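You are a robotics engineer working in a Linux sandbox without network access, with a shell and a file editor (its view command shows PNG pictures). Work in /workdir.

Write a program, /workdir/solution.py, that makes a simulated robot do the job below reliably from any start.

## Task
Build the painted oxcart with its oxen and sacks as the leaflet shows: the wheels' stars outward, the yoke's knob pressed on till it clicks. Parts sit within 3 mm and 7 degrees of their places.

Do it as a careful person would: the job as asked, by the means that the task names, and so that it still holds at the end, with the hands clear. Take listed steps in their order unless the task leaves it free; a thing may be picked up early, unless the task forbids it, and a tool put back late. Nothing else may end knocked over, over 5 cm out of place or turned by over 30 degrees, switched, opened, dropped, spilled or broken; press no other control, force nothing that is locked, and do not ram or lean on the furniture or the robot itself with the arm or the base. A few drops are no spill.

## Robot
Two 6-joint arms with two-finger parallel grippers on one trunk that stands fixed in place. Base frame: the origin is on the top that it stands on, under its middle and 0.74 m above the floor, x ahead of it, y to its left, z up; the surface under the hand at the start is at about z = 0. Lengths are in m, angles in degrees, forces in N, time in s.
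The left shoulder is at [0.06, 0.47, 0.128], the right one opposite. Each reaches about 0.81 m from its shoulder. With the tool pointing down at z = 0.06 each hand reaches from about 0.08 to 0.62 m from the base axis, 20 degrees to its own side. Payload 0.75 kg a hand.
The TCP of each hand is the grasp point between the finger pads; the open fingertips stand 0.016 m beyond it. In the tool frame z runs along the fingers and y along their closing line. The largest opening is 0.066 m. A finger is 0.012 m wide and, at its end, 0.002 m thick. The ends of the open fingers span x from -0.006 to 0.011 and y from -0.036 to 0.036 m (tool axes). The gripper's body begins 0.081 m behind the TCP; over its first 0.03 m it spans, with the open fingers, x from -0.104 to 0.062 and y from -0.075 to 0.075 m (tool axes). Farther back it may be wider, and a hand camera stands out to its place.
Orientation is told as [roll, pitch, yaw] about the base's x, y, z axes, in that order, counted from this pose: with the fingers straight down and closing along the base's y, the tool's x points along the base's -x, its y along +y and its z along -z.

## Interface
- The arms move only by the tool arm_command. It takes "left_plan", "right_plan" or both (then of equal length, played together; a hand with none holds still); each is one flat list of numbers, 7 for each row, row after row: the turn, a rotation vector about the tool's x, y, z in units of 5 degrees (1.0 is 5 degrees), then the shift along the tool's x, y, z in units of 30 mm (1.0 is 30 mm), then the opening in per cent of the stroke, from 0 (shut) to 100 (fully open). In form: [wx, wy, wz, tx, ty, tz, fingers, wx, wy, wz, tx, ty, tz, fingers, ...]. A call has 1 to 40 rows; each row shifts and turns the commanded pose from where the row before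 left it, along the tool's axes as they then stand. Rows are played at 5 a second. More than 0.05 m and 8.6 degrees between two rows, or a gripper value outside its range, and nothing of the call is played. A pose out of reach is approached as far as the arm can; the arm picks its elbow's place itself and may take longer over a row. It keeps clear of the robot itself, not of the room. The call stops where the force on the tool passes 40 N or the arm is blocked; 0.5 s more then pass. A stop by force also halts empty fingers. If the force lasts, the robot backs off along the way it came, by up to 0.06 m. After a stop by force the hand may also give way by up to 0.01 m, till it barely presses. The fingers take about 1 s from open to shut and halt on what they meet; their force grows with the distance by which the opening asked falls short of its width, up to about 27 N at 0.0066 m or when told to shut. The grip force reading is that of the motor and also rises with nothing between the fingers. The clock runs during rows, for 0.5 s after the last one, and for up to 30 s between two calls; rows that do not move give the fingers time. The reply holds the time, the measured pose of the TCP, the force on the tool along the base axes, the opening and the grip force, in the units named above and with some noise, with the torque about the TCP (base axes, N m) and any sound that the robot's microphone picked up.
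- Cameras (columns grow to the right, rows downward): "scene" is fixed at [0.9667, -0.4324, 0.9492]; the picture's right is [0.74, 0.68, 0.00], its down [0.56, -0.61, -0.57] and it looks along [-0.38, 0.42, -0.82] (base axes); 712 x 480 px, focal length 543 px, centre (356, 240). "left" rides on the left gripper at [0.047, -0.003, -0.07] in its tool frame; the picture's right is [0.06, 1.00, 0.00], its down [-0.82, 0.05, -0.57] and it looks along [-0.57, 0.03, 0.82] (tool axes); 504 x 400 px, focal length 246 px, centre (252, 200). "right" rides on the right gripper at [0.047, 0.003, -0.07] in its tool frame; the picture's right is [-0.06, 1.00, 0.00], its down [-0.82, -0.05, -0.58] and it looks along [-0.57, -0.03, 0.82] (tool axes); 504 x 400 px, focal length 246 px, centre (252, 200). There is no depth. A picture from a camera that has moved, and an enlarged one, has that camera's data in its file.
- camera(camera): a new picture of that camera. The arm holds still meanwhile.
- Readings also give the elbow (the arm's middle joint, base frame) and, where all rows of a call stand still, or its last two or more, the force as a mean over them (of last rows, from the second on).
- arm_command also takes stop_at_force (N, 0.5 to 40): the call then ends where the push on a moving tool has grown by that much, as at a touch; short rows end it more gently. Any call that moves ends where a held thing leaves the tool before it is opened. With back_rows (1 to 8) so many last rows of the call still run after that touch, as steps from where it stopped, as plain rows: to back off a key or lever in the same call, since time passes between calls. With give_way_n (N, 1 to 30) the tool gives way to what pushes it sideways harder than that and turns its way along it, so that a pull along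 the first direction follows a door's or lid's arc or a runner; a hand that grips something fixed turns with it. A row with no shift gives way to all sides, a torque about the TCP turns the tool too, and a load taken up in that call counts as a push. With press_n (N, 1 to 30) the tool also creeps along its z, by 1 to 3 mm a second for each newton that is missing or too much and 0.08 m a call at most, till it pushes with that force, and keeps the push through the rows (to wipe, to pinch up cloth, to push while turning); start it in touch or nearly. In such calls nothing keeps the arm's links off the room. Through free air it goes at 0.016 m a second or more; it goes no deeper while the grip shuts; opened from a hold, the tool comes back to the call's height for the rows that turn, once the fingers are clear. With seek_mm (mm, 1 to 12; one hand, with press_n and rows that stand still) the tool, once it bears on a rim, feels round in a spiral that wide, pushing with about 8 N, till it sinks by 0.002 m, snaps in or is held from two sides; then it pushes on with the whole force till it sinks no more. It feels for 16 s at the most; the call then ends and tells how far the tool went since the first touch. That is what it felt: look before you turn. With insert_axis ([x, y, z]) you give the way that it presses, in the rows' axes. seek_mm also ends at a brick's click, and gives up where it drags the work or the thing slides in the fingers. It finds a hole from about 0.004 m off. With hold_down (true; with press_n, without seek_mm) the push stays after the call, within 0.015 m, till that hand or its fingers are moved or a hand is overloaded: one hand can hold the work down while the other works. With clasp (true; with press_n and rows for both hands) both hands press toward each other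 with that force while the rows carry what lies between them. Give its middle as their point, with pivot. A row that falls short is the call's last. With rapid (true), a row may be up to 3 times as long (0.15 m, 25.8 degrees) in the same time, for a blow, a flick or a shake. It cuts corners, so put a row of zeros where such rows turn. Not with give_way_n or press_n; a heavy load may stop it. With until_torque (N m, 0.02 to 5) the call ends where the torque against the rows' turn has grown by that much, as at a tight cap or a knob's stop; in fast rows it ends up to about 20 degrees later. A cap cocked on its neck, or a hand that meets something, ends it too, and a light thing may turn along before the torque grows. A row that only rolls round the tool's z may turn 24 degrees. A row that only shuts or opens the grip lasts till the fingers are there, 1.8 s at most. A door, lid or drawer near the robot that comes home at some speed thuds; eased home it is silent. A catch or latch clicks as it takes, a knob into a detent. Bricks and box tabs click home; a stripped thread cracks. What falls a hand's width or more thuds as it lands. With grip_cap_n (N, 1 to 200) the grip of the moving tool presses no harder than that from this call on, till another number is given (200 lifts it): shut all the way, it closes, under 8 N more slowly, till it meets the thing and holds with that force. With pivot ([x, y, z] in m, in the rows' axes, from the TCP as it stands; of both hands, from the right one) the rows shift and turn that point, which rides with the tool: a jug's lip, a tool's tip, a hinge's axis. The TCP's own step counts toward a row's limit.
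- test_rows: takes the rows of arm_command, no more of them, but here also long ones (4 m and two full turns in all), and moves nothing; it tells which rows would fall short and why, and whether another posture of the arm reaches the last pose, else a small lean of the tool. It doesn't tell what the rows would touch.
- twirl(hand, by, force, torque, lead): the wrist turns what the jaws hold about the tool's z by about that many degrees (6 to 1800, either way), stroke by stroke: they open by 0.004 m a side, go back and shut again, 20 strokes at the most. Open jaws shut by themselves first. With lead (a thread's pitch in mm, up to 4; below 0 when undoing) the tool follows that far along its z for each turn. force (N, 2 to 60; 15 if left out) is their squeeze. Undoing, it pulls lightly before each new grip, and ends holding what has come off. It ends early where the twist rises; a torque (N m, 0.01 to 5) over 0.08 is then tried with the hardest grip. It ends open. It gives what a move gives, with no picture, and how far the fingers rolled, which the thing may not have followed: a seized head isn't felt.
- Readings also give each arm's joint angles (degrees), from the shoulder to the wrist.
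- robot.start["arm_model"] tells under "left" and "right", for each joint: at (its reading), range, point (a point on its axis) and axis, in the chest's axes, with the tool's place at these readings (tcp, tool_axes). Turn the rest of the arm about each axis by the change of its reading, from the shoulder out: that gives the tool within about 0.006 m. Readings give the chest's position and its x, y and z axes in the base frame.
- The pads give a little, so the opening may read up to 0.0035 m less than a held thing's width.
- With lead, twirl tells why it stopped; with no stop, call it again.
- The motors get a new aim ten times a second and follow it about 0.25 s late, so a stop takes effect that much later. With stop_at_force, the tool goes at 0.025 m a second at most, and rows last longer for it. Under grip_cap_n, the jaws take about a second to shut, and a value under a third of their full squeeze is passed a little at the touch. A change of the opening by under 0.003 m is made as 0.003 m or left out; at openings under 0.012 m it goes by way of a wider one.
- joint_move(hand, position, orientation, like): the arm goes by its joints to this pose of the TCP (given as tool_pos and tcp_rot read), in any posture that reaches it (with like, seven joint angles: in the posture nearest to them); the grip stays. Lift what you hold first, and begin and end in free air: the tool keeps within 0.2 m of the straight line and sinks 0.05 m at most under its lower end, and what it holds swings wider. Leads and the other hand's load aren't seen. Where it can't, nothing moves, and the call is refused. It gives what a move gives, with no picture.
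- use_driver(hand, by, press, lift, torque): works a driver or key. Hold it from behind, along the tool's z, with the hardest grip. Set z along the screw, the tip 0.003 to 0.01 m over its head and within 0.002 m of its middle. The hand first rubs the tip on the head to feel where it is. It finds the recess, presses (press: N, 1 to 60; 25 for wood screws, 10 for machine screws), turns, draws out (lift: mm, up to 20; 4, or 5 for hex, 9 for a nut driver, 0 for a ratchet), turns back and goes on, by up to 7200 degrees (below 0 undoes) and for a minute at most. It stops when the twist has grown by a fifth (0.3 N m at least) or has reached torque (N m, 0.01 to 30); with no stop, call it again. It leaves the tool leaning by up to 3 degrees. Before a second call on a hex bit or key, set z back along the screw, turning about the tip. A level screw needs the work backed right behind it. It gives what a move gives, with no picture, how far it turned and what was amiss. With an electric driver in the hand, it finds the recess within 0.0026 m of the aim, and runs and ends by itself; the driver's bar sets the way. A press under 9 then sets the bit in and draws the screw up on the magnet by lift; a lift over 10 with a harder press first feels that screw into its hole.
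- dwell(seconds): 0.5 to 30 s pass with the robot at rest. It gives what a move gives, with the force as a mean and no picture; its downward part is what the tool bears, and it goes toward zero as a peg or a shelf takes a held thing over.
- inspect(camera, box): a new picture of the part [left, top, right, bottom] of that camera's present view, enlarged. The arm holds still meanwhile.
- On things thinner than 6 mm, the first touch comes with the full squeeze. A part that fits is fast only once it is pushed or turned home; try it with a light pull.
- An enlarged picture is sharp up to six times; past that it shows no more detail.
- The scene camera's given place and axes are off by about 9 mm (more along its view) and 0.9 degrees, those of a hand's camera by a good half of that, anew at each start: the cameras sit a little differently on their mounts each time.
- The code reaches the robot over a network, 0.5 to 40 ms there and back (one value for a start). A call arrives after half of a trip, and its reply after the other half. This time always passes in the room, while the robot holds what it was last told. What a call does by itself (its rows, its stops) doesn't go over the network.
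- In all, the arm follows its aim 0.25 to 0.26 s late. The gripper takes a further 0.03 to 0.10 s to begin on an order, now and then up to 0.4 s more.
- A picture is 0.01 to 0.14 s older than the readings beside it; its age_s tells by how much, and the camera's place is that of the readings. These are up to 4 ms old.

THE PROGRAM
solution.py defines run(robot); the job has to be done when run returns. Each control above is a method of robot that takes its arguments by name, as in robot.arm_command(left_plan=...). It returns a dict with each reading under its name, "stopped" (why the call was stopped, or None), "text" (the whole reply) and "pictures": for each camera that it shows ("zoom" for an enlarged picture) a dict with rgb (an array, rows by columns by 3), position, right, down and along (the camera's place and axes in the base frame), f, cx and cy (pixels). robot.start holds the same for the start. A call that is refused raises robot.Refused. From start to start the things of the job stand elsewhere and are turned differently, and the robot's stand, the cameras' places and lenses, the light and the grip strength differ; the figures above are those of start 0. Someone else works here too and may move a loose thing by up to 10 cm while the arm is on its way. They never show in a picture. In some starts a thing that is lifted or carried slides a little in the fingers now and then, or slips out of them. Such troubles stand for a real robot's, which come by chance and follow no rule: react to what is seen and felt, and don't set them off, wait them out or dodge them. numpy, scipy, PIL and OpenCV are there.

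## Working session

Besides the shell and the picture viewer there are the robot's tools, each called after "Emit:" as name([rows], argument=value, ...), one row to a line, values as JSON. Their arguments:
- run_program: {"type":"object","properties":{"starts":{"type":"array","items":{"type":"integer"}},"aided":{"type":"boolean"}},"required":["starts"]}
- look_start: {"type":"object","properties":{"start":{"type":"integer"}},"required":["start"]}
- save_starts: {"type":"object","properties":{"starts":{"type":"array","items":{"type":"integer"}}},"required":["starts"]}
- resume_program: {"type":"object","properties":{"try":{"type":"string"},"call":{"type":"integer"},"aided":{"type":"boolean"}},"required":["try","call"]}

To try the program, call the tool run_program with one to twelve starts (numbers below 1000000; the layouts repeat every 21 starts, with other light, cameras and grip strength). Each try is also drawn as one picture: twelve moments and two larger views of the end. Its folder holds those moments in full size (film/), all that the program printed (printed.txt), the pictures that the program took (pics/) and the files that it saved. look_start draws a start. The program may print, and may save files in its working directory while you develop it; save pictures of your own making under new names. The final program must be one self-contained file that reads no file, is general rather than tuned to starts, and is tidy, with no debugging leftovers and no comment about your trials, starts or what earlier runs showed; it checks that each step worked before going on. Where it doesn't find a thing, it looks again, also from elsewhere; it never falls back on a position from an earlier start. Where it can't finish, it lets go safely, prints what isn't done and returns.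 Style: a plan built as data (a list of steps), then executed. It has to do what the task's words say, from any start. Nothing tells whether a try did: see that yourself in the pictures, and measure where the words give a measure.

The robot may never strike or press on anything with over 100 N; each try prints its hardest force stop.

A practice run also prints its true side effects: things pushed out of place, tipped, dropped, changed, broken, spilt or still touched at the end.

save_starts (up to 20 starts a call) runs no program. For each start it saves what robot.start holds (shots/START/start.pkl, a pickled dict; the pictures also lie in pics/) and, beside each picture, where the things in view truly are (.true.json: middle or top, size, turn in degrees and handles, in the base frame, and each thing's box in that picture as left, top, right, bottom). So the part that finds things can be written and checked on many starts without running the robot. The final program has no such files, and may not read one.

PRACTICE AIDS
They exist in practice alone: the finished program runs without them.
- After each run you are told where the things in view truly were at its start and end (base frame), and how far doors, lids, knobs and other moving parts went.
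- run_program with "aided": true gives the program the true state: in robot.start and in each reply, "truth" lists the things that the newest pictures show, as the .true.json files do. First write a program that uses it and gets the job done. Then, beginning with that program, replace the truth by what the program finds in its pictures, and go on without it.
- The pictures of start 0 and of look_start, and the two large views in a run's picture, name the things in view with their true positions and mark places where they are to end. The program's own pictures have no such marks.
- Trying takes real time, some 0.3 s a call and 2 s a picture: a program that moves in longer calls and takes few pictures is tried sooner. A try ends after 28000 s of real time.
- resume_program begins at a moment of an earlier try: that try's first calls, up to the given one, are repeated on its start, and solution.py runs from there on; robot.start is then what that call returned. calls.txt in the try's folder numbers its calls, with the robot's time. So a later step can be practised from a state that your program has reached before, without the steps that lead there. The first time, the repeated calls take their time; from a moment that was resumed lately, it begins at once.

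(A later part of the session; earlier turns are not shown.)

```bash
cd /workdir && cat src/j_work.py src/k_run.py src/x_dev.py tmp/e9.py
```

```text
# ---------------------------------------------------------------- carrying out a move

IN_HAND = spread(3, 3, 3, 2, 2, 2)


def offset_from(shop, step, part):
    """How far the part still has to go along the step's way, how far it is beside that, and its angle."""
    goal, way = shop.bed.pose @ step.place, shop.bed.pose[:3, :3] @ step.way
    left = (goal[:3, 3] - part.pose[:3, 3]) @ way
    return left, norm(part.pose[:3, 3] + way * left - goal[:3, 3]), mismatch(part.kind, goal, part.pose)[1]


def on_its_way(shop, step, part):
    left, aside, angle = offset_from(shop, step, part)
    return left < step.depth + step.lead + 5 * MM and aside < 5 * MM and angle < 15 * DEG


class Handling:
    """One arm at work on one part."""

    def __init__(self, shop, move):
        self.shop, self.move, self.arm, self.part, self.step = shop, move, move.arm, move.part, move.step

    def watch(self, doubt, closely=False):
        """Measure the part together with the tool and the bed."""
        if self.shop.look(self.arm, self.part, doubt, closely).credit(self.part) < 0.3:
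            if self.part is not self.arm.held or not self.arm.holds_something():
                self.shop.lose(self.part)
                raise Trouble(f"the {self.part.kind} isn't where it should be")

    def withdraw(self, by):
        start = self.arm.tool.pose
        for share in (0.2, 0.5, 1):
            self.arm.glide(shifted(start, by * share), 5 * MM)

    def close_on(self):
        """Bring the open jaws round the part, correcting by looks on the way, and shut them."""
        arm, part, pick = self.arm, self.part, self.move.pick
        grip = self.move.grip if part.carrier else inv(part.pose) @ pick.tool
        arm.opening = pick.opening
        self.shop.travel(arm, shifted(part.pose @ grip, pick.way_out * STAND_OFF))
        for share in (0.7, 0.4, 0.15, 0):
            if share in (0.7, 0.15):
                self.watch(FREE, closely=share == 0.7 and part.shape.radius < 0.02)
                distance, angle = gap_between(part.pose @ grip, pick.tool)
                if distance > 0.015 or angle > 15 * DEG:
                    raise Trouble(f"the {part.kind} lies otherwise than it seemed")
            arm.glide(shifted(part.pose @ grip, pick.way_out * STAND_OFF * share), 6 * MM)
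            arm.way_out = pick.way_out * STAND_OFF * (1 - share)
        arm.settle(part.pose @ grip)
        miss = carry(inv(arm.tool.pose) @ part.pose @ grip, PINCH) - PINCH
        arm.grip(0)
        note("grasp miss", miss / MM, "width", arm.width / MM, self.move.width / MM)  # dev
        if not arm.holds_something() or abs(arm.width - self.move.width - 2 * MM) > 10 * MM:
            arm.grip(pick.opening)
            raise Trouble(f"the jaws didn't get hold of the {part.kind}")
        arm.held, part.carrier, part.local = part, arm.tool, shifted(inv(self.move.grip), miss * [1, 0, 1])

    def take(self):
        arm, part = self.arm, self.part
        self.close_on()
        if not (self.step and self.step.depth and on_its_way(self.shop, self.step, part)):
            skin, heights = carry(part.pose, part.shape.skin(4 * MM)), LIFT + np.arange(4) * 0.015
            room = clearance(skin + np.multiply.outer(heights, EZ)[:, None], self.shop.around(part), 5 * MM).min(1)
            self.withdraw(EZ * heights[room.argmax()])
        arm.way_out = None
        self.watch(FREE)
        note("in hand", twist_between(inv(self.move.grip), part.local) / TWIST_UNITS)  # dev

    def hand_over(self):
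        arm, put = self.arm, self.move.put
        self.shop.travel(arm, put.tool)
        arm.settle(put.tool, 3 * MM)
        taking = Handling(self.shop, self.move.receiver)
        taking.close_on()
        arm.held = taking.arm.way_out = None
        arm.grip(put.opening)
        self.withdraw(put.way_out * 1.5 * STAND_OFF)
        self.shop.park(arm)
        taking.watch(FREE, closely=True)


class Fitting(Handling):
    """Sets a held part in its place."""

    def __init__(self, shop, move):
        super().__init__(shop, move)
        self.goal = Frame(inv(shop.bed.pose) @ move.put.tool @ inv(move.grip), shop.bed)

    @property
    def way(self):
        return self.shop.bed.pose[:3, :3] @ self.step.way

    def aim(self, back, aside=0.0):
        """The tool pose that holds the part this far before its place."""
        return shifted(self.goal.pose, aside - self.way * back) @ inv(self.part.local)

    def to_go(self):
        return (self.goal.pose[:3, 3] - self.part.pose[:3, 3]) @ self.way

    def off_line(self):
        return self.part.pose[:3, 3] + self.way * self.to_go() - self.goal.pose[:3, 3]

    def tilt(self):
        return twist_between(self.goal.pose, self.part.pose)[:3]

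    def measure(self, closely=True):
        self.watch(IN_HAND, closely)
        if self.arm.joints(self.aim(0))[1] > LONGEST_SPAN + 6 * MM:
            raise Trouble(f"the {self.part.kind} can't be set in from this grip")

    def feed(self, until, aside=0.0):
        """Go in by steps, small ones where the part meets something, till it is that near or goes no further."""
        stalls, depth = 0, self.step.depth
        while self.to_go() > until + 0.5 * MM and stalls < (3 if self.to_go() > 2.5 * MM else 2):
            left = self.to_go()
            stride = np.clip(min(abs(left - depth), left) / 2, 2 * MM, 12 * MM if left > depth else 8 * MM)
            back = max(left - stride, until - 0.3 * MM) - 1.5 * MM * stalls
            self.arm.glide(self.aim(back, aside), 3 * MM, 0.5 * (back > depth))
            self.arm.way_out = self.way * min(self.to_go() - depth - self.step.lead, 0)
            stalls = stalls + 1 if left - self.to_go() < 0.5 * MM else 0
            note("  feed", self.to_go() / MM, self.off_line() / MM, self.tilt() / DEG)  # dev

    def insert(self):
        """Feed the part in; where it catches, draw it back and try again a little to one side."""
        arm, depth = self.arm, self.step.depth
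        across, aside = np.linalg.svd(self.way[None])[2][1:], np.zeros(3)
        self.feed(depth + 6 * MM)
        self.measure()
        for attempt in range(1, 15):
            for until in [depth - 8 * MM] * int(self.to_go() > depth - 5 * MM > 0.025) + [0]:
                self.feed(until, aside * (self.to_go() > depth))
                self.measure()
                dip = np.cross(self.way, self.tilt())
                caught = self.to_go() + norm(dip) * self.part.shape.radius * (depth > 0.02) > max(depth - 3.5 * MM, 3 * MM)
                if caught:
                    break
            note("try", attempt, self.to_go() / MM, self.off_line() / MM, self.tilt() / DEG, "in hand", twist_between(inv(self.move.grip), self.part.local) / TWIST_UNITS)  # dev
            if not caught and self.is_home(attempt):
                return
            aside = 0.25 * MM * (attempt - 1) ** 0.5 * np.array([np.cos(2.4 * attempt), np.sin(2.4 * attempt)]) @ across
            if self.part.kind in ("side", "gate") and norm(dip) > 1.5 * DEG:
                aside = aside / 2 + 0.9 * MM * unit(dip)
            back = max(self.to_go(), depth * caught) + 5 * MM + norm(dip) * self.part.shape.radius * caught
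            arm.glide(shifted(arm.tool.pose, self.way * (self.to_go() - back)), 3 * MM, 0)
            arm.glide(self.aim(back, aside * caught), 3 * MM, 0.4 * (back > depth))
        raise Trouble(f"the {self.part.kind} doesn't go in")

    def is_home(self, attempt):
        """Whether the part may be let go; one that is well in an upright seat drops the last bit by itself."""
        if not self.step.depth:
            return self.step.name == "a free place" or norm(self.off_line()) < (0.8 + 0.2 * attempt) * MM
        if self.part.kind == "wheel":
            return self.to_go() < (0.7 + 0.2 * attempt) * MM
        return self.to_go() < (1.5 + 1.5 * attempt) * MM

    def press_home(self):
        """Bear down on the knob harder and harder till it clicks."""
        arm = self.arm
        arm.heard = ""
        for force in (5, 10, 15, 20, 25, 29, 33):
            arm.lean(self.way * force, self.part.middle)
            note("! press", force, self.to_go() / MM, self.off_line() / MM, self.tilt() / DEG)  # dev
            if "click" in arm.heard:
                return True
        return False

    def set_in(self):
        """Returns whether the part was seen (and the knob heard) to end in its place."""
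        arm, part, step, put = self.arm, self.part, self.step, self.move.put
        if not on_its_way(self.shop, step, part) or norm(self.tilt()) > 20 * DEG:
            self.shop.travel(arm, self.aim(step.depth + step.lead))
            self.measure(closely=False)
            arm.settle(self.aim(step.depth + step.lead), 2 * MM, 2)
        self.insert()
        clicked = part.kind != "knob" or self.press_home()
        arm.relax()
        part.ride_on(None)
        if part.kind in OXEN + SNUG and step.depth:
            part.pose = nearest_twin(part.kind, self.shop.bed.pose @ step.place, part.pose)
        arm.held, arm.way_out = None, put.way_out * STAND_OFF
        arm.grip(put.opening)
        self.withdraw(arm.way_out)
        arm.way_out = None
        self.watch(IN_HAND, closely=True)
        note("left at", twist_between(nearest_twin(part.kind, step.place, self.goal.local), inv(self.shop.bed.pose) @ part.pose) / TWIST_UNITS)  # dev
        return clicked


# ---------------------------------------------------------------- working through the plan

class Builder:
    TRIES = 20

    def __init__(self, robot):
        self.shop = Workshop(robot)
        self.planner, self.arms = Planner(self.shop), list(self.shop.arms.values())
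        self.placed, self.clicked, self.troubled = {}, False, False

    def open_steps(self):
        return [step for step in PLAN if step.name not in self.placed or self.placed[step.name].carrier is not self.shop.bed]

    def sits(self, step, part):
        left, aside, angle = offset_from(self.shop, step, part)
        return abs(left) < 2.6 * MM and aside < (3 if part.kind in SNUG else 2.3) * MM and angle < 6.5 * DEG

    def tick_off(self, step):
        """Count the step as done if a part of its kind sits in its place."""
        for part in self.shop.loose_parts():
            if part.kind == step.kind and self.sits(step, part) and (self.clicked or part.kind != "knob"):
                part.ride_on(self.shop.bed)
                part.local = step.place if part.kind in SNUG else part.local
                self.placed = {name: other for name, other in self.placed.items() if other is not part}
                self.placed[step.name] = part
                return True
        return False

    def slide(self, body, trouble):
        """Slide the body with the shut fingertips if that lessens the trouble, following it in the pictures."""
        shop, push = self.shop, self.planner.next_push(body, trouble)
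        if push is None:
            return False
        arm, stance, way = push.arm, push.stance, unit(push.by)
        note("! push", body.kind, arm.hand, push.point / MM, push.by / MM, push.cost, stance.tool[:3, 2], stance.tool[:3, 1])  # dev
        arm.opening, touch = 0.0, Frame(inv(body.pose) @ stance.tool, body)
        shop.travel(arm, shifted(stance.tool, stance.way_out * STAND_OFF))
        shop.look(arm)
        start, goal, asked = touch.pose, carry(body.pose, push.point) + push.by, 0.0
        for share in (0.5, 0.2, 0):
            arm.glide(shifted(start, stance.way_out * STAND_OFF * share))
        arm.way_out, left = stance.way_out * STAND_OFF - way * 0.015, norm(push.by)
        while left > 2 * MM and asked < norm(push.by) - left + 0.05 and trouble() < np.inf:
            asked += min(0.01, left / 2 + MM)
            arm.glide(shifted(start, way * asked), 4 * MM, 0)
            if not shop.track(body, shop.overview(body)):
                raise Trouble(f"the {body.kind} can't be followed")
            left = (goal - carry(body.pose, push.point)) @ way
            note("  push", asked / MM, (arm.tool.pose[:3, 3] - start[:3, 3]) / MM, left / MM, twist_between(body.home, body.pose)[2:5] / TWIST_UNITS[2:5])  # dev
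        self.back_out(arm)
        return True

    def leaflet_shift(self):
        """How far the leaflet's foot and middle are from where they stood."""
        leaflet, spots = self.shop.leaflet, [0 * EX, -0.125 * EX]
        return carry(leaflet.pose, spots) - carry(leaflet.home, spots)

    def make_room(self):
        """Ease the leaflet back and out from under the arms, and draw the bed within easy reach."""
        bed, leaflet = self.shop.bed, self.shop.leaflet

        def leaflet_in_the_way():
            if self.leaflet_shift()[:, 0].min() < -0.037:
                return np.inf
            return 90 * leaflet.pose[0, 3] + 70 * max(abs(leaflet.middle[1]) - 0.03, 0) + 100 * leaflet.pose[1, 0] ** 2

        def bed_out_of_reach():
            return 120 * max(bed.pose[0, 3] - 0.4, 0) + 400 * bed.pose[1, 3] ** 2 + 40 * bed.pose[1, 0] ** 2

        return self.slide(leaflet, leaflet_in_the_way) or self.slide(bed, bed_out_of_reach)

    def put_leaflet_back(self):
        return norm(self.leaflet_shift()).max() > 0.042 and self.slide(
            self.shop.leaflet, lambda: 500 * norm(self.leaflet_shift()).max())

    def back_out(self, arm):
        by, arm.way_out = arm.way_out, None
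        if by is not None:
            arm.relax()
            arm.glide(shifted(arm.tool.pose, by), 5 * MM, 0)

    def recover(self):
        """Get the hands out of the work, and look for what has fallen from them."""
        for arm in self.arms:
            if arm.held and not arm.holds_something():
                self.shop.lose(arm.held)
            self.back_out(arm)
        if self.shop.lost:
            self.shop.search()
        self.shop.review()

    def carry_out(self, move, step=None):
        """Take the move's part, or give it up if it is in the hand."""
        if move.arm is None:
            raise Trouble("there is no way to move the part")
        note("STEP", "PUT" if move.arm.held else "GET", step and step.name, "HAND" if move.receiver else "" if move.step is step else "STOP " + move.part.kind, move.arm.hand[0].upper(), move.cost, "z", move.put.tool[:3, 2], "x", move.put.tool[:3, 0])  # dev
        if not move.arm.held:
            Handling(self.shop, move).take()
        elif move.receiver:
            Handling(self.shop, move).hand_over()
        else:
            fitting = Fitting(self.shop, move)
            self.clicked = fitting.set_in() and move.step is step and step.kind == "knob"
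            if move.step is step and not self.tick_off(step) and self.shop.view(move.arm, move.part.middle, 0.16):
                fitting.watch(IN_HAND, closely=True)
        return True

    def advance(self, step):
        """Do the next thing that the step needs; returns whether there was one."""
        shop, planner, carrying = self.shop, self.planner, any(arm.held for arm in self.arms)
        if not carrying and self.open_steps()[:1] == [step]:
            shop.review()
            self.tick_off(step)
        if self.open_steps()[:1] != [step]:
            return False
        parts = planner.parts_for(self.open_steps())
        if not parts:
            raise Trouble(f"no {step.kind} is to be seen")
        dump(f"at{DEV['calls']}", shop, self)  # dev
        if not carrying and parts[0].kind == step.kind:
            if not self.placed and self.make_room():
                return True
            if planner.awkwardness(step, parts[0]) > 4 and self.slide(shop.bed, lambda: planner.awkwardness(step, parts[0])):
                return True
        return self.carry_out(planner.next_move(step, parts), step)

    def empty_hands(self):
        return any(self.carry_out(self.planner.set_aside(arm.held)) for arm in self.arms if arm.held)

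    def stand_back(self):
        self.shop.park(*self.arms)
        self.shop.review()

    def keep_at(self, name, action, *arguments):
        """Repeat an action till it has nothing more to do, recovering from troubles; returns whether it got there."""
        for _ in range(self.TRIES):
            try:
                if self.troubled:
                    self.recover()
                self.troubled = False
                if not action(*arguments):
                    return True
            except (Trouble, self.shop.robot.Refused) as trouble:
                note("TROUBLE", trouble)  # dev
                if DEV["tr"]: self.troubled = True; DEV["troubles"] = DEV.get("troubles", 0) + 1; assert DEV["troubles"] < 12; continue  # dev
                print(f"{name}: {trouble}")
                self.troubled = True
        return False

    def build(self):
        """Work through the plan; a step whose part has left its place is taken up again."""
        for _ in range(2 * len(PLAN)):
            if not self.open_steps():
                self.keep_at("last check", self.stand_back)
            steps = self.open_steps()
            if not steps or not self.keep_at(steps[0].name, self.advance, steps[0]):
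                return


def run(robot):
    builder = Builder(robot)
    if builder.keep_at("looking round", builder.shop.prepare):
        builder.build()
        builder.keep_at("letting go", builder.empty_hands)
        if not builder.keep_at("leaflet", builder.put_leaflet_back):
            print("Not done: the leaflet isn't back in its place.")
        builder.keep_at("standing back", builder.stand_back)
    undone = [step.name for step in builder.open_steps()]
    print(f"Not done: {', '.join(undone)}." if undone else "The oxcart is built.")

import pickle,sys,os
np.set_printoptions(precision=2,suppress=True,linewidth=200)
DEV=dict(n=0,calls=0,t=0.0,log=[],truth={},t0=time.time(),out=sys.stdout,tr=None)
def note(*a):
    print(f"[{DEV['calls']} {DEV['t']:.0f}]",*[round(float(v),2) if isinstance(v,(float,np.floating)) else v for v in a],file=DEV['out'],flush=True)
class Spy:
    def __init__(s,r):
        s.r=r;s.start=r.start;s.Refused=r.Refused;DEV['out']=open('out.txt','w');DEV['tr']=open('trace.txt','w')
    def __getattr__(s,k):
        def f(**a):
            r=getattr(s.r,k)(**a);DEV['calls']+=1;DEV['t']=r.get('t',DEV['t'])
            if r.get('truth'):DEV['truth']=r['truth']
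            return r
        return f
    def __getstate__(s):return {}
    def __setstate__(s,d):pass
def trace(arm,r):
    h=arm.hand
    if DEV['tr']:print(DEV['calls'],h,arm.tool.pose[:3,3]/MM,arm.q/DEG,'w',r[h+'_width'],r[h+'_grip_force'],'F',r[h+'_wrist_force'],'b',arm.bias/DEG,r['stopped'] or '',r.get('sound',''),file=DEV['tr'],flush=True)
    if r['stopped'] or r.get('sound') or any(w in r['text'] for w in('click','thud','sound')):note('HEARD',r['stopped'],[l for l in r['text'].splitlines() if any(w in l for w in('click','thud','sound'))])
def overlay(picture,show,bodies,k=1,g=0.8,count=500):
    im=(255*(picture.rgb/255.)**g).astype(np.uint8)
    if k!=1:im=cv2.resize(im,None,fx=k,fy=k,interpolation=cv2.INTER_CUBIC)
    for b in show:
        s=outline(picture,b,bodies,count) if picture.may_show(b) else None
        if s is None: continue
        u=((picture.project(s[0])[0]+.5)*k-.5).round().astype(int);im[u[:,1],u[:,0]]=(0,255,255)
    return im
def freeze(o,memo):
    """plain-data copy of the model"""
    if isinstance(o,Shape) or isinstance(o,Spy):return None
    if isinstance(o,tuple) and hasattr(o,'_fields'):return {'__nt':type(o).__name__,'v':[freeze(v,memo) for v in o]}
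    if isinstance(o,(list,tuple,set)):return type(o)(freeze(v,memo) for v in o) if not isinstance(o,set) else {'__set':[freeze(v,memo) for v in o]}
    if isinstance(o,dict):return {'__d':[(freeze(k,memo),freeze(v,memo)) for k,v in o.items()]}
    if isinstance(o,np.ndarray) and o.dtype==np.uint8 and o.ndim==3:return {'__im':cv2.imencode('.jpg',o,[cv2.IMWRITE_JPEG_QUALITY,96,cv2.IMWRITE_JPEG_SAMPLING_FACTOR,cv2.IMWRITE_JPEG_SAMPLING_FACTOR_444])[1]} if id(o) not in memo.get('skip',()) else None
    if type(o).__name__ in globals() and hasattr(o,'__dict__'):
        if id(o) not in memo:
            d=memo[id(o)]={'__c':type(o).__name__};d['v']={k:freeze(v,memo) for k,v in o.__dict__.items()}
        return memo[id(o)]
    return o
def thaw(o,memo):
    if isinstance(o,(list,tuple)):return type(o)(thaw(v,memo) for v in o)
    if not isinstance(o,dict):return o
    if '__nt' in o:return globals()[o['__nt']](*thaw(o['v'],memo))
    if '__set' in o:return set(thaw(o['__set'],memo))
    if '__d' in o:return {thaw(k,memo):thaw(v,memo) for k,v in o['__d']}
    if '__im' in o:return cv2.imdecode(o['__im'],1)
    if id(o) not in memo:
        x=memo[id(o)]=object.__new__(globals()[o['__c']]);x.__dict__.update({k:thaw(v,memo) for k,v in o['v'].items()})
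        if isinstance(x,Body):x.shape=SHAPES[x.kind]
    return memo[id(o)]
def dump(name,shop,*more):
    if DEV['tr']:pickle.dump(freeze((shop,*more),{'skip':{id(v.rgb) for v in shop.views.values()}}),open(name+'.pkl','wb'))
def load(f):return thaw(pickle.load(open(f,'rb')),{})
def show(shop,arm,pictures,marks,parts,result):
    DEV['n']+=1
    note(f"look{DEV['n']}",arm.hand,'dtool',twist_between(arm.tool_at(arm.q),arm.tool.pose)/TWIST_UNITS,'share',result.share(marks,arm.eye),result.share(marks,shop.scene),*[f"{p.kind} {result.share([p],arm.eye):.2f}/{result.share([p],shop.scene):.2f}" for p in parts])
    dump(f"look{DEV['n']:03d}",shop,arm,pictures,marks,parts,DEV['truth'])

_run=run
def run(robot):
    import traceback
    robot=Spy(robot);made=[];init=Builder.__init__
    Builder.__init__=lambda s,r:(made.append(s),init(s,r))[1]
    try:_run(robot)
    except Exception: note('! crash',traceback.format_exc());print(traceback.format_exc()[-300:])
    shop=made[0].shop;dump('end',shop,shop.shoot('scene',shop.bed.middle,.16),DEV['truth']);note('end',time.time()-DEV['t0'])
```

```bash
cd /workdir && cat sm.py v.py L.py ed.py build.py; ./py sm.py 15 10 | cut -c1-220 | head -60
```

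```text
import sys,glob,re
# condensed log: sm.py RUN [starts]
for d in sorted(glob.glob(f'/workdir/runs/{int(sys.argv[1]):03d}_*')):
    if sys.argv[2:] and d.split('start')[-1] not in sys.argv[2:]:continue
    o='== '+d.split('/')[-1]
    for l in open(d+'/out.txt'):
        m=re.match(r'\[(\d+) (\d+)\] (.*)',l)
        if not m:continue
        c,t,x=m.groups();x=re.sub(r' +',' ',x).replace('[ ','[');num=lambda s:[float(v) for v in re.findall(r'-?\d+\.?\d*(?:e-?\d+)?',s)]
        if x.startswith('look'):lk=x.split()[0][4:]
        elif x.startswith('STEP'):o+=f"\n{c} L{lk} "+x[5:].split(' z ')[0].replace('a stop on the table','STOP')+':'
        elif x.startswith('try'):o+=f" {num(x)[1]:.1f}"
        elif x.startswith('left at'):v=num(x);o+=f" => {max(map(abs,v[:3])):.0f}d {v[3]:.1f} {v[4]:.1f} {v[5]:.1f}"
        elif x.split()[0] in('TROUBLE','NO','HEARD','end','!'):o+=f" <{c} L{lk} {x[:75]}>"
    print(o)
from L import *
# v.py run start which looks...
a=sys.argv;w=[int(c) for c in a[3]];ims=[i for k in a[4:] for i in lookpic(R(a[1],a[2]),k,w)]
save('/workdir/tmp/m1.png',sheet(ims,3 if len(ims)%3==0 or len(ims)>4 else 2))
import os;os.environ['OMP_NUM_THREADS']=os.environ['OPENBLAS_NUM_THREADS']='1'
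import sys;sys.path.insert(0,'/workdir')
from dev import save,sheet,glob,json,loadpic
from build import build
open('/workdir/tmp/_all.py','w').write(build());exec(compile(build(),'/workdir/tmp/_all.py','exec'))
def R(n,s):return glob.glob(f'/workdir/runs/{int(n):03d}_*start{s}')[0]
def lookpic(run,k,which=(0,1,2,3),h=400):
    shop,arm,P,marks,parts,tr=load(f'{run}/look{int(k):03d}.pkl')
    o=[overlay(P[i],shop.things+arm.fingers,shop.in_sight()) for i in which if i<len(P)]
    return [i[40:440,104:608] if i.shape[0]==480 else i for i in o]
def wire(p,bodies,g=.55):
    im=(255*(p.rgb/255.)**g).astype(np.uint8)
    for b in bodies:
        for e in b.shape.edges:
            u=p.project(carry(b.pose,e[:6].reshape(2,3)))[0].round().astype(int);cv2.line(im,tuple(u[0].tolist()),tuple(u[1].tolist()),(0,255,255),1)
    return im
class Fake:
    def __init__(s,n):s.start=pickle.load(open(f'/workdir/shots/{n}/start.pkl','rb'))
    def camera(s,camera):return s.start
    def inspect(s,camera,box):
        p=dict(s.start['pictures'][camera]);h,w=p['rgb'].shape[:2];k=w/(box[2]-box[0])
        p.update(rgb=cv2.warpAffine(np.asarray(p['rgb']),np.array([[k,0,(.5-box[0])*k-.5],[0,k,(.5-box[1])*k-.5]]),(w,h),flags=cv2.INTER_CUBIC),f=p['f']*k,cx=(p['cx']-box[0])*k,cy=(p['cy']-box[1])*k)
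        q=shrunk(Picture(p,None),1.5/k);p.update(rgb=q.rgb,f=q.f,cx=q.centre[0]+.5,cy=q.centre[1]+.5);return {'pictures':{'zoom':p}}
def sub(f,a,b):
    f='/workdir/src/'+[x for x in __import__('os').listdir('/workdir/src') if x.startswith(f+'_')][0]
    s=open(f).read(); assert s.count(a)==1,(f,a,s.count(a)); open(f,'w').write(s.replace(a,b))
def cut(f,a,b,new):
    """replace from the start of a up to the start of b (None: end)"""
    f='/workdir/src/'+[x for x in __import__('os').listdir('/workdir/src') if x.startswith(f+'_')][0]
    s=open(f).read(); assert s.count(a)==1,(f,a,s.count(a)); i=s.index(a); j=s.index(b,i+len(a)) if b else len(s); open(f,'w').write(s[:i]+new+s[j:])
import sys,glob,re
def build(main=None,final=False):
    s=''.join(open(f).read() for f in sorted(glob.glob('/workdir/src/[a-w]_*.py')))
    if final: return ''.join(l for l in s.splitlines(True) if not l.rstrip().endswith('# dev'))
    return s+open('/workdir/src/x_dev.py').read()+(open(main).read() if main else '')
if __name__=='__main__':
    a=sys.argv[1:]
    s=build(final=True) if a==['final'] else build(*a)
    compile(s,'solution.py','exec');open('/workdir/solution.py','w').write(s);print(len(s.splitlines()),'lines')
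== 015_start10 <74 L10 ! push leaflet left [-40. 212. 38.] [-0.1 -90. 0. ] 28.65 [-0.37 -0.31 -0.8> <110 L11 ! push leaflet left [-14. 180. 28.] [-24.96 1.48 0. ] 24.67 [-0.08 0.03 -1.> <129 L12 ! push leaflet left [-90.
```

```bash
cd /workdir && ./py sm.py 15 1 | cut -c1-200
```

```text
== 015_start1 <68 L10 ! push leaflet left [-40. 212. 38.] [2.8 -89.96 0. ] 25.01 [-0.37 -0.31 -0.> <101 L11 ! push leaflet left [-14. 135. 28.] [-25. 0.35 -0. ] 20.95 [-0.08 0.03 -1. > <123 L12 ! push
178 L14 GET left wheel L 0.34:
198 L17 PUT left wheel L 0.3: 0.3 => 0d 0.8 1.4 1.3
236 L22 GET right wheel R 0.26:
253 L25 PUT right wheel R 0.23: -1.4 => 1d 1.0 0.0 2.2
302 L31 GET right wheel R 0.35:
314 L34 PUT right wheel R 0.28: 0.1 => 1d 0.4 -0.7 1.8
332 L37 GET left linchpin L 0.74:
351 L40 PUT left linchpin L 0.91: 0.4 => 3d -0.7 0.2 0.7
391 L44 GET right linchpin R 0.78:
412 L47 PUT right linchpin R 0.57: 5.0 <452 L51 TROUBLE the linchpin can't be set in from this grip>
458 L51 PUT right linchpin R 0.98: 18.7 17.8 3.5 => 3d -0.3 1.5 2.9
528 L58 GET front left stake L 0.41:
546 L61 PUT front left stake L 0.35: 11.4 -0.0 => 0d -0.1 0.2 -0.2
591 L66 GET front right stake R 0.41:
607 L69 PUT front right stake R 0.3: 1.1 => 1d 0.0 0.3 -0.6
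638 L73 GET rear left stake L 0.27:
654 L76 PUT rear left stake L 0.23: 0.3 => 0d 0.9 0.0 0.6
692 L80 GET rear right stake R 0.23:
711 L83 PUT rear right stake R 0.18: -0.8 => 1d 0.3 0.7 -2.1
746 L87 GET left side L 0.65:
762 L90 PUT left side L 0.61: 0.3 => 1d 1.0 -0.3 0.1
805 L95 GET right side R 0.58:
821 L98 PUT right side R 0.73: 45.9 51.7 46.4 45.0 48.6 46.4 48.8 51.6 51.1 47.4 <986 L110 HEARD stopped in row 3 (right hand): the arm was blocked; the commanded pos> <986 L110 TROUBLE the right arm 
992 L110 PUT right side HAND R 14.67:
1017 L113 PUT right side HAND L 19.63: <1020 L113 TROUBLE the right arm has no clear way>
1024 L113 PUT right side HAND L 19.53: <1025 L113 TROUBLE the right arm has no clear way>
1029 L113 PUT right side HAND L 19.52: <1030 L113 TROUBLE the right arm has no clear way>
1034 L113 PUT right side HAND L 19.52: <1035 L113 TROUBLE the right arm has no clear way>
1039 L113 PUT right side HAND L 19.52: <1040 L113 TROUBLE the right arm has no clear way>
1044 L113 PUT right side HAND L 19.52: <1045 L113 TROUBLE the right arm has no clear way>
1049 L113 PUT right side HAND L 19.52: <1050 L113 TROUBLE the right arm has no clear way>
1054 L113 PUT right side HAND L 19.52: <1055 L113 TROUBLE the right arm has no clear way>
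1059 L113 PUT right side HAND L 19.52: <1060 L113 TROUBLE the right arm has no clear way>
1064 L113 PUT right side HAND L 19.52: <1065 L113 TROUBLE the right arm has no clear way> <1065 L113 ! crash Traceback (most recent call last):> <1066 L113 end 1624.19>
```

```bash
cd /workdir && ./py sm.py 15 10 | fold -w 2000| sed 's/> </>\n</g' | cut -c1-150; grep -n "push" runs/015_start10/out.txt | sed -n 1,70p | cut -c1-150 | tail -45
```

```text
== 015_start10 <74 L10 ! push leaflet left [-40. 212. 38.] [-0.1 -90. 0. ] 28.65 [-0.37 -0.31 -0.8>
<110 L11 ! push leaflet left [-14. 180. 28.] [-24.96 1.48 0. ] 24.67 [-0.08 0.03 -1.>
<129 L12 ! push leaflet left [-90. 212. 123.] [0.02 -12. 0. ] 24.38 [-0.37 -0.31 -0.>
<140 L13 ! push leaflet left [-90. 212. 123.] [0.02 -12. 0. ] 24.38 [-0.37 -0.31 -0.>
<151 L14 ! push leaflet left [-90. 212. 123.] [0.02 -12. 0. ] 24.38 [-0.37 -0.31 -0.>
<162 L15 ! push leaflet left [-90. 212. 123.] [0.02 -12. 0. ] 24.38 [-0.37 -0.31 -0.>
<173 L16 ! push leaflet left [-90. 212. 123.] [0.02 -12. 0. ] 24.38 [-0.37 -0.31 -0.>
<184 L17 ! push leaflet left [-90. 212. 123.] [0.02 -12. 0. ] 24.38 [-0.37 -0.31 -0.>
<195 L18 ! push leaflet left [-90. 212. 123.] [0.02 -12. 0. ] 24.38 [-0.37 -0.31 -0.>
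<206 L19 ! push leaflet left [-90. 212. 123.] [0.02 -12. 0. ] 24.38 [-0.37 -0.31 -0.>
<217 L20 ! push leaflet left [-90. 212. 123.] [0.02 -12. 0. ] 24.38 [-0.37 -0.31 -0.>
<228 L21 ! push leaflet left [-90. 212. 123.] [0.02 -12. 0. ] 24.38 [-0.37 -0.31 -0.>
<239 L22 ! push leaflet left [-90. 212. 123.] [0.02 -12. 0. ] 24.38 [-0.37 -0.31 -0.>
<250 L23 ! push leaflet left [-90. 212. 123.] [0.02 -12. 0. ] 24.38 [-0.37 -0.31 -0.>
<261 L24 ! push leaflet left [-90. 212. 123.] [0.02 -12. 0. ] 24.38 [-0.37 -0.31 -0.>
<272 L25 ! push leaflet left [-90. 212. 123.] [0.02 -12. 0. ] 24.38 [-0.37 -0.31 -0.>
<283 L26 ! push leaflet left [-90. 212. 123.] [0.02 -12. 0. ] 24.38 [-0.37 -0.31 -0.>
<294 L27 ! push leaflet left [-90. 212. 123.] [0.02 -12. 0. ] 24.38 [-0.37 -0.31 -0.>
<305 L28 ! push leaflet left [-90. 212. 123.] [0.02 -12. 0. ] 24.38 [-0.37 -0.31 -0.>
<316 L29 ! push leaflet left [-90. 212. 123.] [0.02 -12. 0. ] 24.38 [-0.37 -0.31 -0.>
<324 L30 ! push leaflet right [-90. -212. 123.] [-0.13 90. -0. ] 15.73 [-0.37 0.31 ->
<360 L31 end 449.69>
33:[87 107]   push 30.0 [  3.03 -29.11   0.33] 69.57 [ -0.79  -8.85 -20.95]
35:[89 108]   push 40.0 [  2.48 -38.88   0.03] 59.87 [ -1.04 -11.34 -30.81]
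37:[91 109]   push 50.0 [  1.64 -49.25   0.05] 49.81 [ -1.36 -14.   -41.07]
39:[93 111]   push 60.0 [  1.27 -59.81   1.25] 39.54 [ -1.73 -16.41 -51.55]
41:[95 112]   push 70.0 [  1.97 -69.4    0.97] 30.19 [ -2.26 -17.48 -61.2 ]
43:[97 113]   push 80.0 [  2.04 -80.09   0.82] 19.42 [ -2.74 -19.45 -72.23]
45:[99 114]   push 90.0 [  1.8  -90.35   1.21] 9.34 [ -3.24 -21.16 -82.56]
47:[101 115]   push 95.67 [  2.45 -96.17   0.71] 3.8 [ -3.58 -22.05 -88.26]
49:[103 116]   push 98.57 [  2.36 -98.64   0.91] 4.97 [ -3.06 -20.76 -86.84]
50:[105 117]   push 102.06 [   2.99 -102.3     0.62] 1.24 [ -3.33 -21.02 -90.71]
51:[110 121] ! push leaflet left [-14. 180.  28.] [-24.96   1.48   0.  ] 24.67 [-0.08  0.03 -1.  ] [0.34 0.94 0.  ]
54:[118 130]   push 10.0 [-7.6  -0.3  -0.27] 27.37 [ -3.8  -20.19 -92.16]
56:[120 132]   push 20.0 [-18.29   1.23   0.2 ] 17.16 [ -2.37 -25.8  -89.81]
58:[122 133]   push 29.58 [-28.37   2.21  -0.01] 7.23 [ -1.04 -31.43 -87.84]
60:[124 134]   push 34.2 [-33.26   1.8    0.78] -2.98 [  0.15 -37.94 -87.68]
61:[129 138] ! push leaflet left [-90. 212. 123.] [  0.02 -12.     0.  ] 24.38 [-0.37 -0.31 -0.87] [ 0.67  0.56 -0.48]
63:[140 150] ! push leaflet left [-90. 212. 123.] [  0.02 -12.     0.  ] 24.38 [-0.37 -0.31 -0.87] [ 0.67  0.56 -0.48]
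65:[151 159] ! push leaflet left [-90. 212. 123.] [  0.02 -12.     0.  ] 24.38 [-0.37 -0.31 -0.87] [ 0.67  0.56 -0.48]
67:[162 168] ! push leaflet left [-90. 212. 123.] [  0.02 -12.     0.  ] 24.38 [-0.37 -0.31 -0.87] [ 0.67  0.56 -0.48]
69:[173 178] ! push leaflet left [-90. 212. 123.] [  0.02 -12.     0.  ] 24.38 [-0.37 -0.31 -0.87] [ 0.67  0.56 -0.48]
71:[184 187] ! push leaflet left [-90. 212. 123.] [  0.02 -12.     0.  ] 24.38 [-0.37 -0.31 -0.87] [ 0.67  0.56 -0.48]
73:[195 197] ! push leaflet left [-90. 212. 123.] [  0.02 -12.     0.  ] 24.38 [-0.37 -0.31 -0.87] [ 0.67  0.56 -0.48]
75:[206 206] ! push leaflet left [-90. 212. 123.] [  0.02 -12.     0.  ] 24.38 [-0.37 -0.31 -0.87] [ 0.67  0.56 -0.48]
77:[217 216] ! push leaflet left [-90. 212. 123.] [  0.02 -12.     0.  ] 24.38 [-0.37 -0.31 -0.87] [ 0.67  0.56 -0.48]
79:[228 225] ! push leaflet left [-90. 212. 123.] [  0.02 -12.     0.  ] 24.38 [-0.37 -0.31 -0.87] [ 0.67  0.56 -0.48]
81:[239 234] ! push leaflet left [-90. 212. 123.] [  0.02 -12.     0.  ] 24.38 [-0.37 -0.31 -0.87] [ 0.67  0.56 -0.48]
83:[250 244] ! push leaflet left [-90. 212. 123.] [  0.02 -12.     0.  ] 24.38 [-0.37 -0.31 -0.87] [ 0.67  0.56 -0.48]
85:[261 254] ! push leaflet left [-90. 212. 123.] [  0.02 -12.     0.  ] 24.38 [-0.37 -0.31 -0.87] [ 0.67  0.56 -0.48]
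87:[272 263] ! push leaflet left [-90. 212. 123.] [  0.02 -12.     0.  ] 24.38 [-0.37 -0.31 -0.87] [ 0.67  0.56 -0.48]
89:[283 272] ! push leaflet left [-90. 212. 123.] [  0.02 -12.     0.  ] 24.38 [-0.37 -0.31 -0.87] [ 0.67  0.56 -0.48]
91:[294 282] ! push leaflet left [-90. 212. 123.] [  0.02 -12.     0.  ] 24.38 [-0.37 -0.31 -0.87] [ 0.67  0.56 -0.48]
93:[305 291] ! push leaflet left [-90. 212. 123.] [  0.02 -12.     0.  ] 24.38 [-0.37 -0.31 -0.87] [ 0.67  0.56 -0.48]
95:[316 301] ! push leaflet left [-90. 212. 123.] [  0.02 -12.     0.  ] 24.38 [-0.37 -0.31 -0.87] [ 0.67  0.56 -0.48]
97:[324 310] ! push leaflet right [ -90. -212.  123.] [-0.13 90.   -0.  ] 15.73 [-0.37  0.31 -0.87] [-0.67  0.56  0.48]
100:[333 325]   push 10.0 [-0.86 10.07  0.3 ] 88.4 [ -0.11 -38.51 -86.49]
102:[335 326]   push 20.0 [-0.21 19.67  0.3 ] 79.1 [ -0.11 -38.87 -77.19]
104:[337 327]   push 30.0 [-0.91 30.35  0.31] 68.59 [ -0.26 -40.15 -66.93]
106:[339 329]   push 40.0 [ 0.13 39.23  0.12] 60.17 [ -0.31 -40.73 -58.59]
108:[341 330]   push 50.0 [ 0.27 49.6   0.43] 50.16 [ -0.36 -41.31 -48.66]
110:[343 331]   push 60.0 [ 0.99 61.31  1.14] 38.88 [ -0.37 -42.2  -37.41]
112:[345 332]   push 70.0 [-0.67 70.38  0.35] 29.57 [ -0.57 -43.44 -28.42]
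114:[347 334]   push 80.0 [-0.26 79.66  1.44] 20.68 [ -0.62 -43.96 -19.61]
116:[349 335]   push 90.0 [ 0.08 89.62  0.95] 11.13 [ -0.73 -44.77 -10.25]
118:[351 336]   push 96.56 [ 0.52 96.05  1.05] 4.68 [ -0.78 -45.06  -3.88]
120:[353 337]   push 99.9 [ 0.01 99.17  1.16] 1.63 [ -0.82 -45.31  -0.9 ]
```

```bash
cd /workdir && ./py sm.py 15 4 5 7 17 | sed 's/<[0-9]* L[0-9]* ! push \([a-z]*\)[^>]*>/<p\1>/g' | cut -c1-330
```

```text
== 015_start17 <pleaflet> <pbed> <pbed>
142 L13 GET left wheel L 0.25:
158 L16 PUT left wheel L 0.28: 0.4 => 0d 0.3 0.1 0.9
201 L21 GET right wheel R 0.34:
217 L24 PUT right wheel R 0.35: 0.8 => 0d 0.4 -0.3 1.4
258 L29 GET left linchpin L 0.76:
276 L32 PUT left linchpin L 0.75: 0.2 => 4d 0.4 -0.4 0.8
314 L36 GET right linchpin R 0.85:
332 L39 PUT right linchpin R 0.94: 0.6 => 3d 0.5 -0.4 1.6
371 L43 GET front left stake L 0.4:
387 L46 PUT front left stake L 0.34: 13.3 13.4 1.1 => 0d 1.7 0.8 1.1
446 L52 GET front right stake R 0.67:
462 L55 PUT front right stake R 0.57: -0.0 => 0d 0.1 0.4 0.2
503 L59 GET rear left stake L 0.25:
519 L62 PUT rear left stake L 0.27: 0.8 => 0d 0.9 0.5 0.8
559 L66 GET rear right stake R 0.27:
577 L69 PUT rear right stake R 0.25: -0.2 => 1d -0.0 -0.1 -0.1
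611 L73 GET left side L 0.5:
627 L76 PUT left side L 0.52: 1.6 => 1d 0.3 -0.1 0.7
675 L81 GET right side R 0.92:
691 L84 PUT right side R 0.82: 1.1 => 0d 0.8 1.0 0.8
735 L89 GET front gate R 1.38:
750 L92 PUT front gate R 0.63: 1.1 => 1d -0.8 -0.6 -0.7
790 L97 GET rear gate L 0.54:
806 L100 PUT rear gate L 0.42: 0.2 => 0d 0.0 0.0 0.6
847 L105 GET front sack R 1.31:
867 L108 PUT front sack R 0.97: 0.6 0.4 0.5 => 0d 1.0 1.7 0.1
920 L114 GET rear sack L 0.89:
940 L117 PUT rear sack L 0.73: 1.0 => 1d -0.9 -0.8 0.8
977 L121 GET white ox R 2.03:
993 L124 PUT white ox R 3.07: 1.5 => 1d -0.9 0.0 0.7
1024 L128 GET black ox L 1.88:
1040 L131 PUT black ox L 1.08: <1041 L131 HEARD stopped in row 10 (left hand): the held thing left the tool; the comm> <1041 L131 TROUBLE the left arm was stopped: stopped in row 10 (left hand): the held t> <1041 L131 ! lost black ox>
1052 L131 GET black ox L 4.26:
1068 L134 PUT black ox L 4.11: 2.4 => 0d -0.1 0.8 1.2
1101 L138 GET yoke R 3.76:
1120 L141 PUT yoke R 3.19: 11.5 56.7 <1163 L146 TROUBLE the yoke can't be set in from this grip>
1169 L146 PUT yoke HAND R 9.51:
1196 L149 PUT yoke L 1.79: 11.8 0.4 => 1d 0.4 -0.2 0.4
1258 L154 GET knob L 4.19:
1278 L157 PUT knob L 4.41: <1289 L159 TROUBLE the knob can't be set in from this grip> <1294 L159 TROUBLE there is no way to move the part> <1297 L159 TROUBLE there is no way to move the part> <1300 L159 TROUBLE there is no way to move the part> <1303 L159 TROUBLE there is no way to move the part> <1306 L159 TROUBLE there is no 
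== 015_start4 <pleaflet> <pleaflet> <pleaflet> <pleaflet> <pleaflet> <pleaflet> <pleaflet> <pbed> <pbed>
277 L19 GET left wheel L 0.27:
292 L22 PUT left wheel L 0.24: 0.1 => 0d 0.6 -0.5 1.4
328 L27 GET right wheel R 0.34:
344 L30 PUT right wheel R 0.79: -0.7 => 1d 0.1 0.4 1.1
381 L35 GET left linchpin L 0.6:
400 L38 PUT left linchpin L 0.75: 14.3 14.5 15.6 17.1 -2.6 => 3d -0.3 0.9 1.1
486 L46 GET right linchpin R 0.54:
507 L49 PUT right linchpin R 0.31: 0.6 => 3d -0.5 -0.0 1.0
546 L53 GET front left stake L 0.45:
563 L56 PUT front left stake L 0.38: 0.1 => 0d -0.3 -0.6 -0.1
598 L60 GET front right stake R 0.4:
618 L63 PUT front right stake R 0.31: 0.4 => 0d -0.1 0.4 -0.1
653 L67 GET rear left stake L 0.24:
669 L70 PUT rear left stake L 0.22: 0.7 => 0d -0.5 0.3 -0.5
703 L74 GET rear right stake R 0.27:
722 L77 PUT rear right stake R 0.22: -0.1 => 0d 0.0 -0.4 -0.1
756 L81 GET left side L 0.58:
776 L84 PUT left side L 0.63: 0.6 => 0d -0.3 -0.0 1.1
819 L89 GET right side R 0.86:
835 L92 PUT right side R 0.71: 0.9 => 1d 1.4 1.1 0.1
874 L97 GET front gate L 1.2:
894 L100 PUT front gate L 0.78: -0.4 => 1d -0.3 -0.2 -0.8
935 L105 GET rear gate R 0.52:
952 L108 PUT rear gate R 0.33: 0.2 => 2d 0.2 0.7 0.5
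997 L113 GET front sack L 1.19:
1014 L116 PUT front sack L 0.88: 0.7 0.6 => 2d 1.5 -2.5 0.4
1057 L121 GET front sack R 1.03:
1077 L124 PUT front sack R 0.89: -0.0 => 1d -0.3 -0.0 0.6
1105 L127 GET rear sack R 1.16:
1123 L130 PUT rear sack R 0.51: -0.0 => 2d -0.4 1.2 0.9
1157 L134 GET white ox R 2.77:
1176 L137 PUT white ox R 1.19: 2.4 => 0d 0.6 -1.3 2.4
1207 L141 GET black ox STOP black ox L 5.73:
1227 L144 PUT black ox STOP black ox L 5.11: -0.5 => 1d 1.5 -1.8 -1.5
1254 L148 GET black ox L 1.73:
1269 L151 PUT black ox L 1.05: 0.3 => 10d 0.6 -1.1 2.6
1299 L156 GET black ox L 1.82:
1315 L159 PUT black ox L 1.03: 0.1 => 11d 2.1 -2.1 2.9
1336 L163 GET black ox L 1.81:
1351 L166 PUT black ox L 1.03: 0.4 => 12d 1.8 -3.7 3.0
1372 L170 GET black ox L 1.81:
1388 L173 PUT black ox L 1.04: 2.5 => 12d -1.3 -1.5 5.7
1422 L178 GET black ox L 1.9:
1438 L181 PUT black ox L 1.03: 3.4 3.7 0.5 => 1d 0.8 -0.4 0.4
1484 L186 GET yoke R 2.28:
1504 L189 PUT yoke R 0.89: 0.1 => 1d -0.1 -0.8 0.4
1536 L193 GET knob L 2.76:
1558 L196 PUT knob L 2.31: 1.9 <1582 L199 ! press 5 1.36 [0.05 0.39 -0. ] [1.48 1.39 0.11]> <1583 L199 ! press 10 -2.35 [-1.76 2.18 0.01] [1.99 1.86 0.11]> <1584 L199 ! press 15 -2.54 [-1.97 2.39 0.01] [1.99 1.89 0.11]> <1585 L199 HEARD stopped in row 1 (left hand): the force on the tool passed its limit > <1585 L199 TROUBLE the
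1590 L199 PUT knob L 2.6: 9.2 3.1 <1658 L203 ! press 5 3.05 [0.14 0.05 -0. ] [-0.57 -0.65 0.11]> <1659 L203 ! press 10 3.06 [0.2 0.15 -0. ] [-0.62 -0.63 0.07]> <1660 L203 HEARD stopped in row 1 (left hand): the force on the tool passed its limit > <1660 L203 TROUBLE the left arm was stopped: stopped in row 1 (left hand): the for
== 015_start5 <pleaflet> <pbed> <pbed>
157 L13 GET left wheel R 0.69:
173 L16 PUT left wheel R 0.7: -0.8 => 0d -0.4 -1.0 2.0
220 L21 GET right wheel L 0.46:
238 L24 PUT right wheel L 0.41: 0.5 => 0d -0.5 -0.8 1.3
281 L29 GET left linchpin R 1.16:
303 L32 PUT left linchpin R 1.24: 2.6 => 4d 0.4 -0.7 2.4
339 L36 GET right linchpin L 0.72:
357 L39 PUT right linchpin L 1.12: 0.8 => 3d 0.5 -0.7 1.9
395 L43 GET front left stake R 0.82:
414 L46 PUT front left stake R 0.5: 0.1 => 0d 0.3 -0.1 0.1
449 L50 GET front right stake L 0.44:
465 L53 PUT front right stake L 0.38: -0.1 => 0d -0.1 -0.1 -0.0
501 L57 GET rear left stake R 3.35:
517 L60 PUT rear left stake R 1.89: -0.9 => 1d 0.6 0.5 -0.6
552 L64 GET rear right stake L 2.03:
570 L67 PUT rear right stake L 1.44: 11.9 11.5 0.2 => 0d -0.2 -0.4 0.3
630 L73 GET left side R 2.17:
650 L76 PUT left side R 1.35: 0.2 => 0d -0.4 -0.6 1.3
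692 L81 GET right side L 1.64:
708 L84 PUT right side L 1.43: 0.8 => 1d -0.2 0.3 0.6
750 L89 GET front gate R 1.47:
766 L92 PUT front gate R 1.72: 0.0 => 0d 0.1 -0.1 -0.6
810 L97 GET rear gate L 4.51:
830 L100 PUT rear gate HAND L 20.76:
854 L103 PUT rear gate HAND R 23.04: <856 L103 TROUBLE the left arm has no clear way>
859 L103 PUT rear gate HAND R 23.02: <860 L103 TROUBLE the left arm has no clear way>
863 L103 PUT rear gate HAND R 23.01: <864 L103 TROUBLE the left arm has no clear way>
867 L103 PUT rear gate HAND R 23.01: <868 L103 TROUBLE the left arm has no clear way>
871 L103 PUT rear gate HAND R 23.04: <872 L103 TROUBLE the left arm has no clear way>
875 L103 PUT rear gate HAND R 23.01: <876 L103 TROUBLE the left arm has no clear way>
879 L103 PUT rear gate HAND R 23.02: <880 L103 TROUBLE the left arm has no clear way>
883 L103 PUT rear gate HAND R 23.01: <884 L103 TROUBLE the left arm has no clear way>
887 L103 PUT rear gate HAND R 23.02: <888 L103 TROUBLE the left arm has no clear way>
891 L103 PUT rear gate HAND R 23.01: <892 L103 TROUBLE the left arm has no clear way>
895 L103 PUT rear gate HAND R 23.02: <896 L103 TROUBLE the left arm has no clear way>
899 L103 PUT rear gate HAND R 23.02: <900 L103 TROUBLE the left arm has no clear way> <900 L103 ! crash Traceback (most recent call last):> <901 L103 end 1331.59>
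== 015_start7 <pleaflet> <pleaflet> <pbed> <pbed> <pbed>
181 L15 GET left wheel L 0.28:
197 L18 PUT left wheel L 0.22: 1.2 -0.2 => 0d 0.2 0.9 0.5
240 L24 GET right wheel R 0.31:
256 L27 PUT right wheel R 0.29: 33.8 33.5 -0.3 => 0d 0.4 1.2 2.2
316 L34 GET left linchpin L 0.43:
334 L37 PUT left linchpin L 0.35: -0.7 => 3d 0.3 0.4 1.3
369 L41 GET right linchpin R 0.46:
389 L44 PUT right linchpin R 0.35: -0.5 => 2d -0.4 0.6 1.7
426 L48 GET front left stake L 0.43:
442 L51 PUT front left stake L 0.37: -0.3 => 0d -0.0 -0.1 -0.2
476 L55 GET front right stake R 0.56:
495 L58 PUT front right stake R 0.51: -0.2 => 0d 0.1 0.2 0.3
530 L62 GET rear left stake L 0.24:
546 L65 PUT rear left stake L 0.2: -0.1 => 0d 0.4 0.6 -0.3
581 L69 GET rear right stake R 0.27:
598 L72 PUT rear right stake R 0.25: -0.4 => 0d 0.2 -0.2 -0.4
635 L76 GET left side L 0.63:
651 L79 PUT left side L 1.27: 1.3 => 1d -0.8 0.0 0.5
695 L84 GET right side R 0.73:
711 L87 PUT right side R 0.74: 50.8 2.5 => 3d 0.6 -1.6 2.5
769 L93 GET front gate L 0.87:
785 L96 PUT front gate L 0.64: 2.4 => 2d -2.3 -1.0 2.1
821 L101 GET rear gate R 0.57:
839 L104 PUT rear gate R 0.43: -1.1 => 1d 0.9 -0.6 -1.0
881 L109 GET front sack L 1.0:
901 L112 PUT front sack L 0.67: 0.6 => 1d 0.8 0.5 0.6
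937 L116 GET rear sack R 1.11:
956 L119 PUT rear sack R 0.94: -0.3 -0.2 -0.3 => 0d 0.8 0.7 -0.1
1004 L125 GET white ox R 5.29:
1019 L128 PUT white ox R 1.27: 0.9 => 1d 0.9 0.1 1.0
1050 L132 GET black ox STOP black ox L 5.41:
1068 L135 PUT black ox STOP black ox L 4.62: <1069 L135 HEARD stopped in row 4 (left hand): the held thing left the tool; the comma> <1069 L135 TROUBLE the left arm was stopped: stopped in row 4 (left hand): the held th> <1069 L135 ! lost black ox> <1070 L135 HEARD None ['heard: thud']> <1095 L137 ! lost black ox> <1121 L139 ! l
1143 L141 GET black ox HAND L 23.13: <1147 L142 ! lost black ox> <1147 L142 TROUBLE the black ox isn't where it should be> <1177 L144 ! lost black ox> <1203 L146 ! lost black ox>
1225 L148 GET black ox HAND L 23.68: <1229 L149 ! lost black ox> <1229 L149 TROUBLE the black ox isn't where it should be> <1255 L151 ! lost black ox> <1281 L153 ! lost black ox> <1303 L155 TROUBLE there is no way to move the part> <1307 L155 ! lost black ox> <1337 L157 ! lost black ox>
1359 L159 GET black ox HAND L 23.26: <1363 L160 ! lost black ox> <1363 L160 TROUBLE the black ox isn't where it should be> <1389 L162 ! lost black ox> <1415 L164 ! lost black ox>
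1437 L166 GET black ox HAND L 23.69: <1441 L167 ! lost black ox> <1441 L167 TROUBLE the black ox isn't where it should be> <1468 L169 ! lost black ox> <1494 L171 ! lost black ox>
1517 L173 GET black ox HAND L 23.29: <1521 L174 ! lost black ox> <1521 L174 TROUBLE the black ox isn't where it should be> <1547 L176 ! lost black ox> <1572 L178 ! lost black ox>
1594 L180 GET black ox HAND L 23.59: <1598 L181 ! lost black ox> <1598 L181 TROUBLE the black ox isn't where it should be> <1624 L183 ! lost black ox> <1654 L185 ! lost black ox>
1676 L187 GET black ox HAND L 24.29: <1680 L188 ! lost black ox> <1680 L188 TROUBLE the black ox isn't where it should be> <1707 L190 ! lost black ox> <1737 L192 ! lost black ox>
1759 L194 GET black ox HAND L 24.92: <1763 L195 ! lost black ox> <1763 L195 TROUBLE the black ox isn't where it should be> <1789 L197 ! lost black ox> <1819 L199 ! lost black ox> <1841 L201 TROUBLE there is no way to move the part> <1845 L201 ! lost black ox> <1871 L203 ! lost black ox>
1893 L205 GET black ox HAND L 20.88: <1897 L206 ! lost black ox> <1897 L206 TROUBLE the black ox isn't where it should be> <1897 L206 ! crash Traceback (most recent call last):> <1898 L206 end 2671.74>
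```

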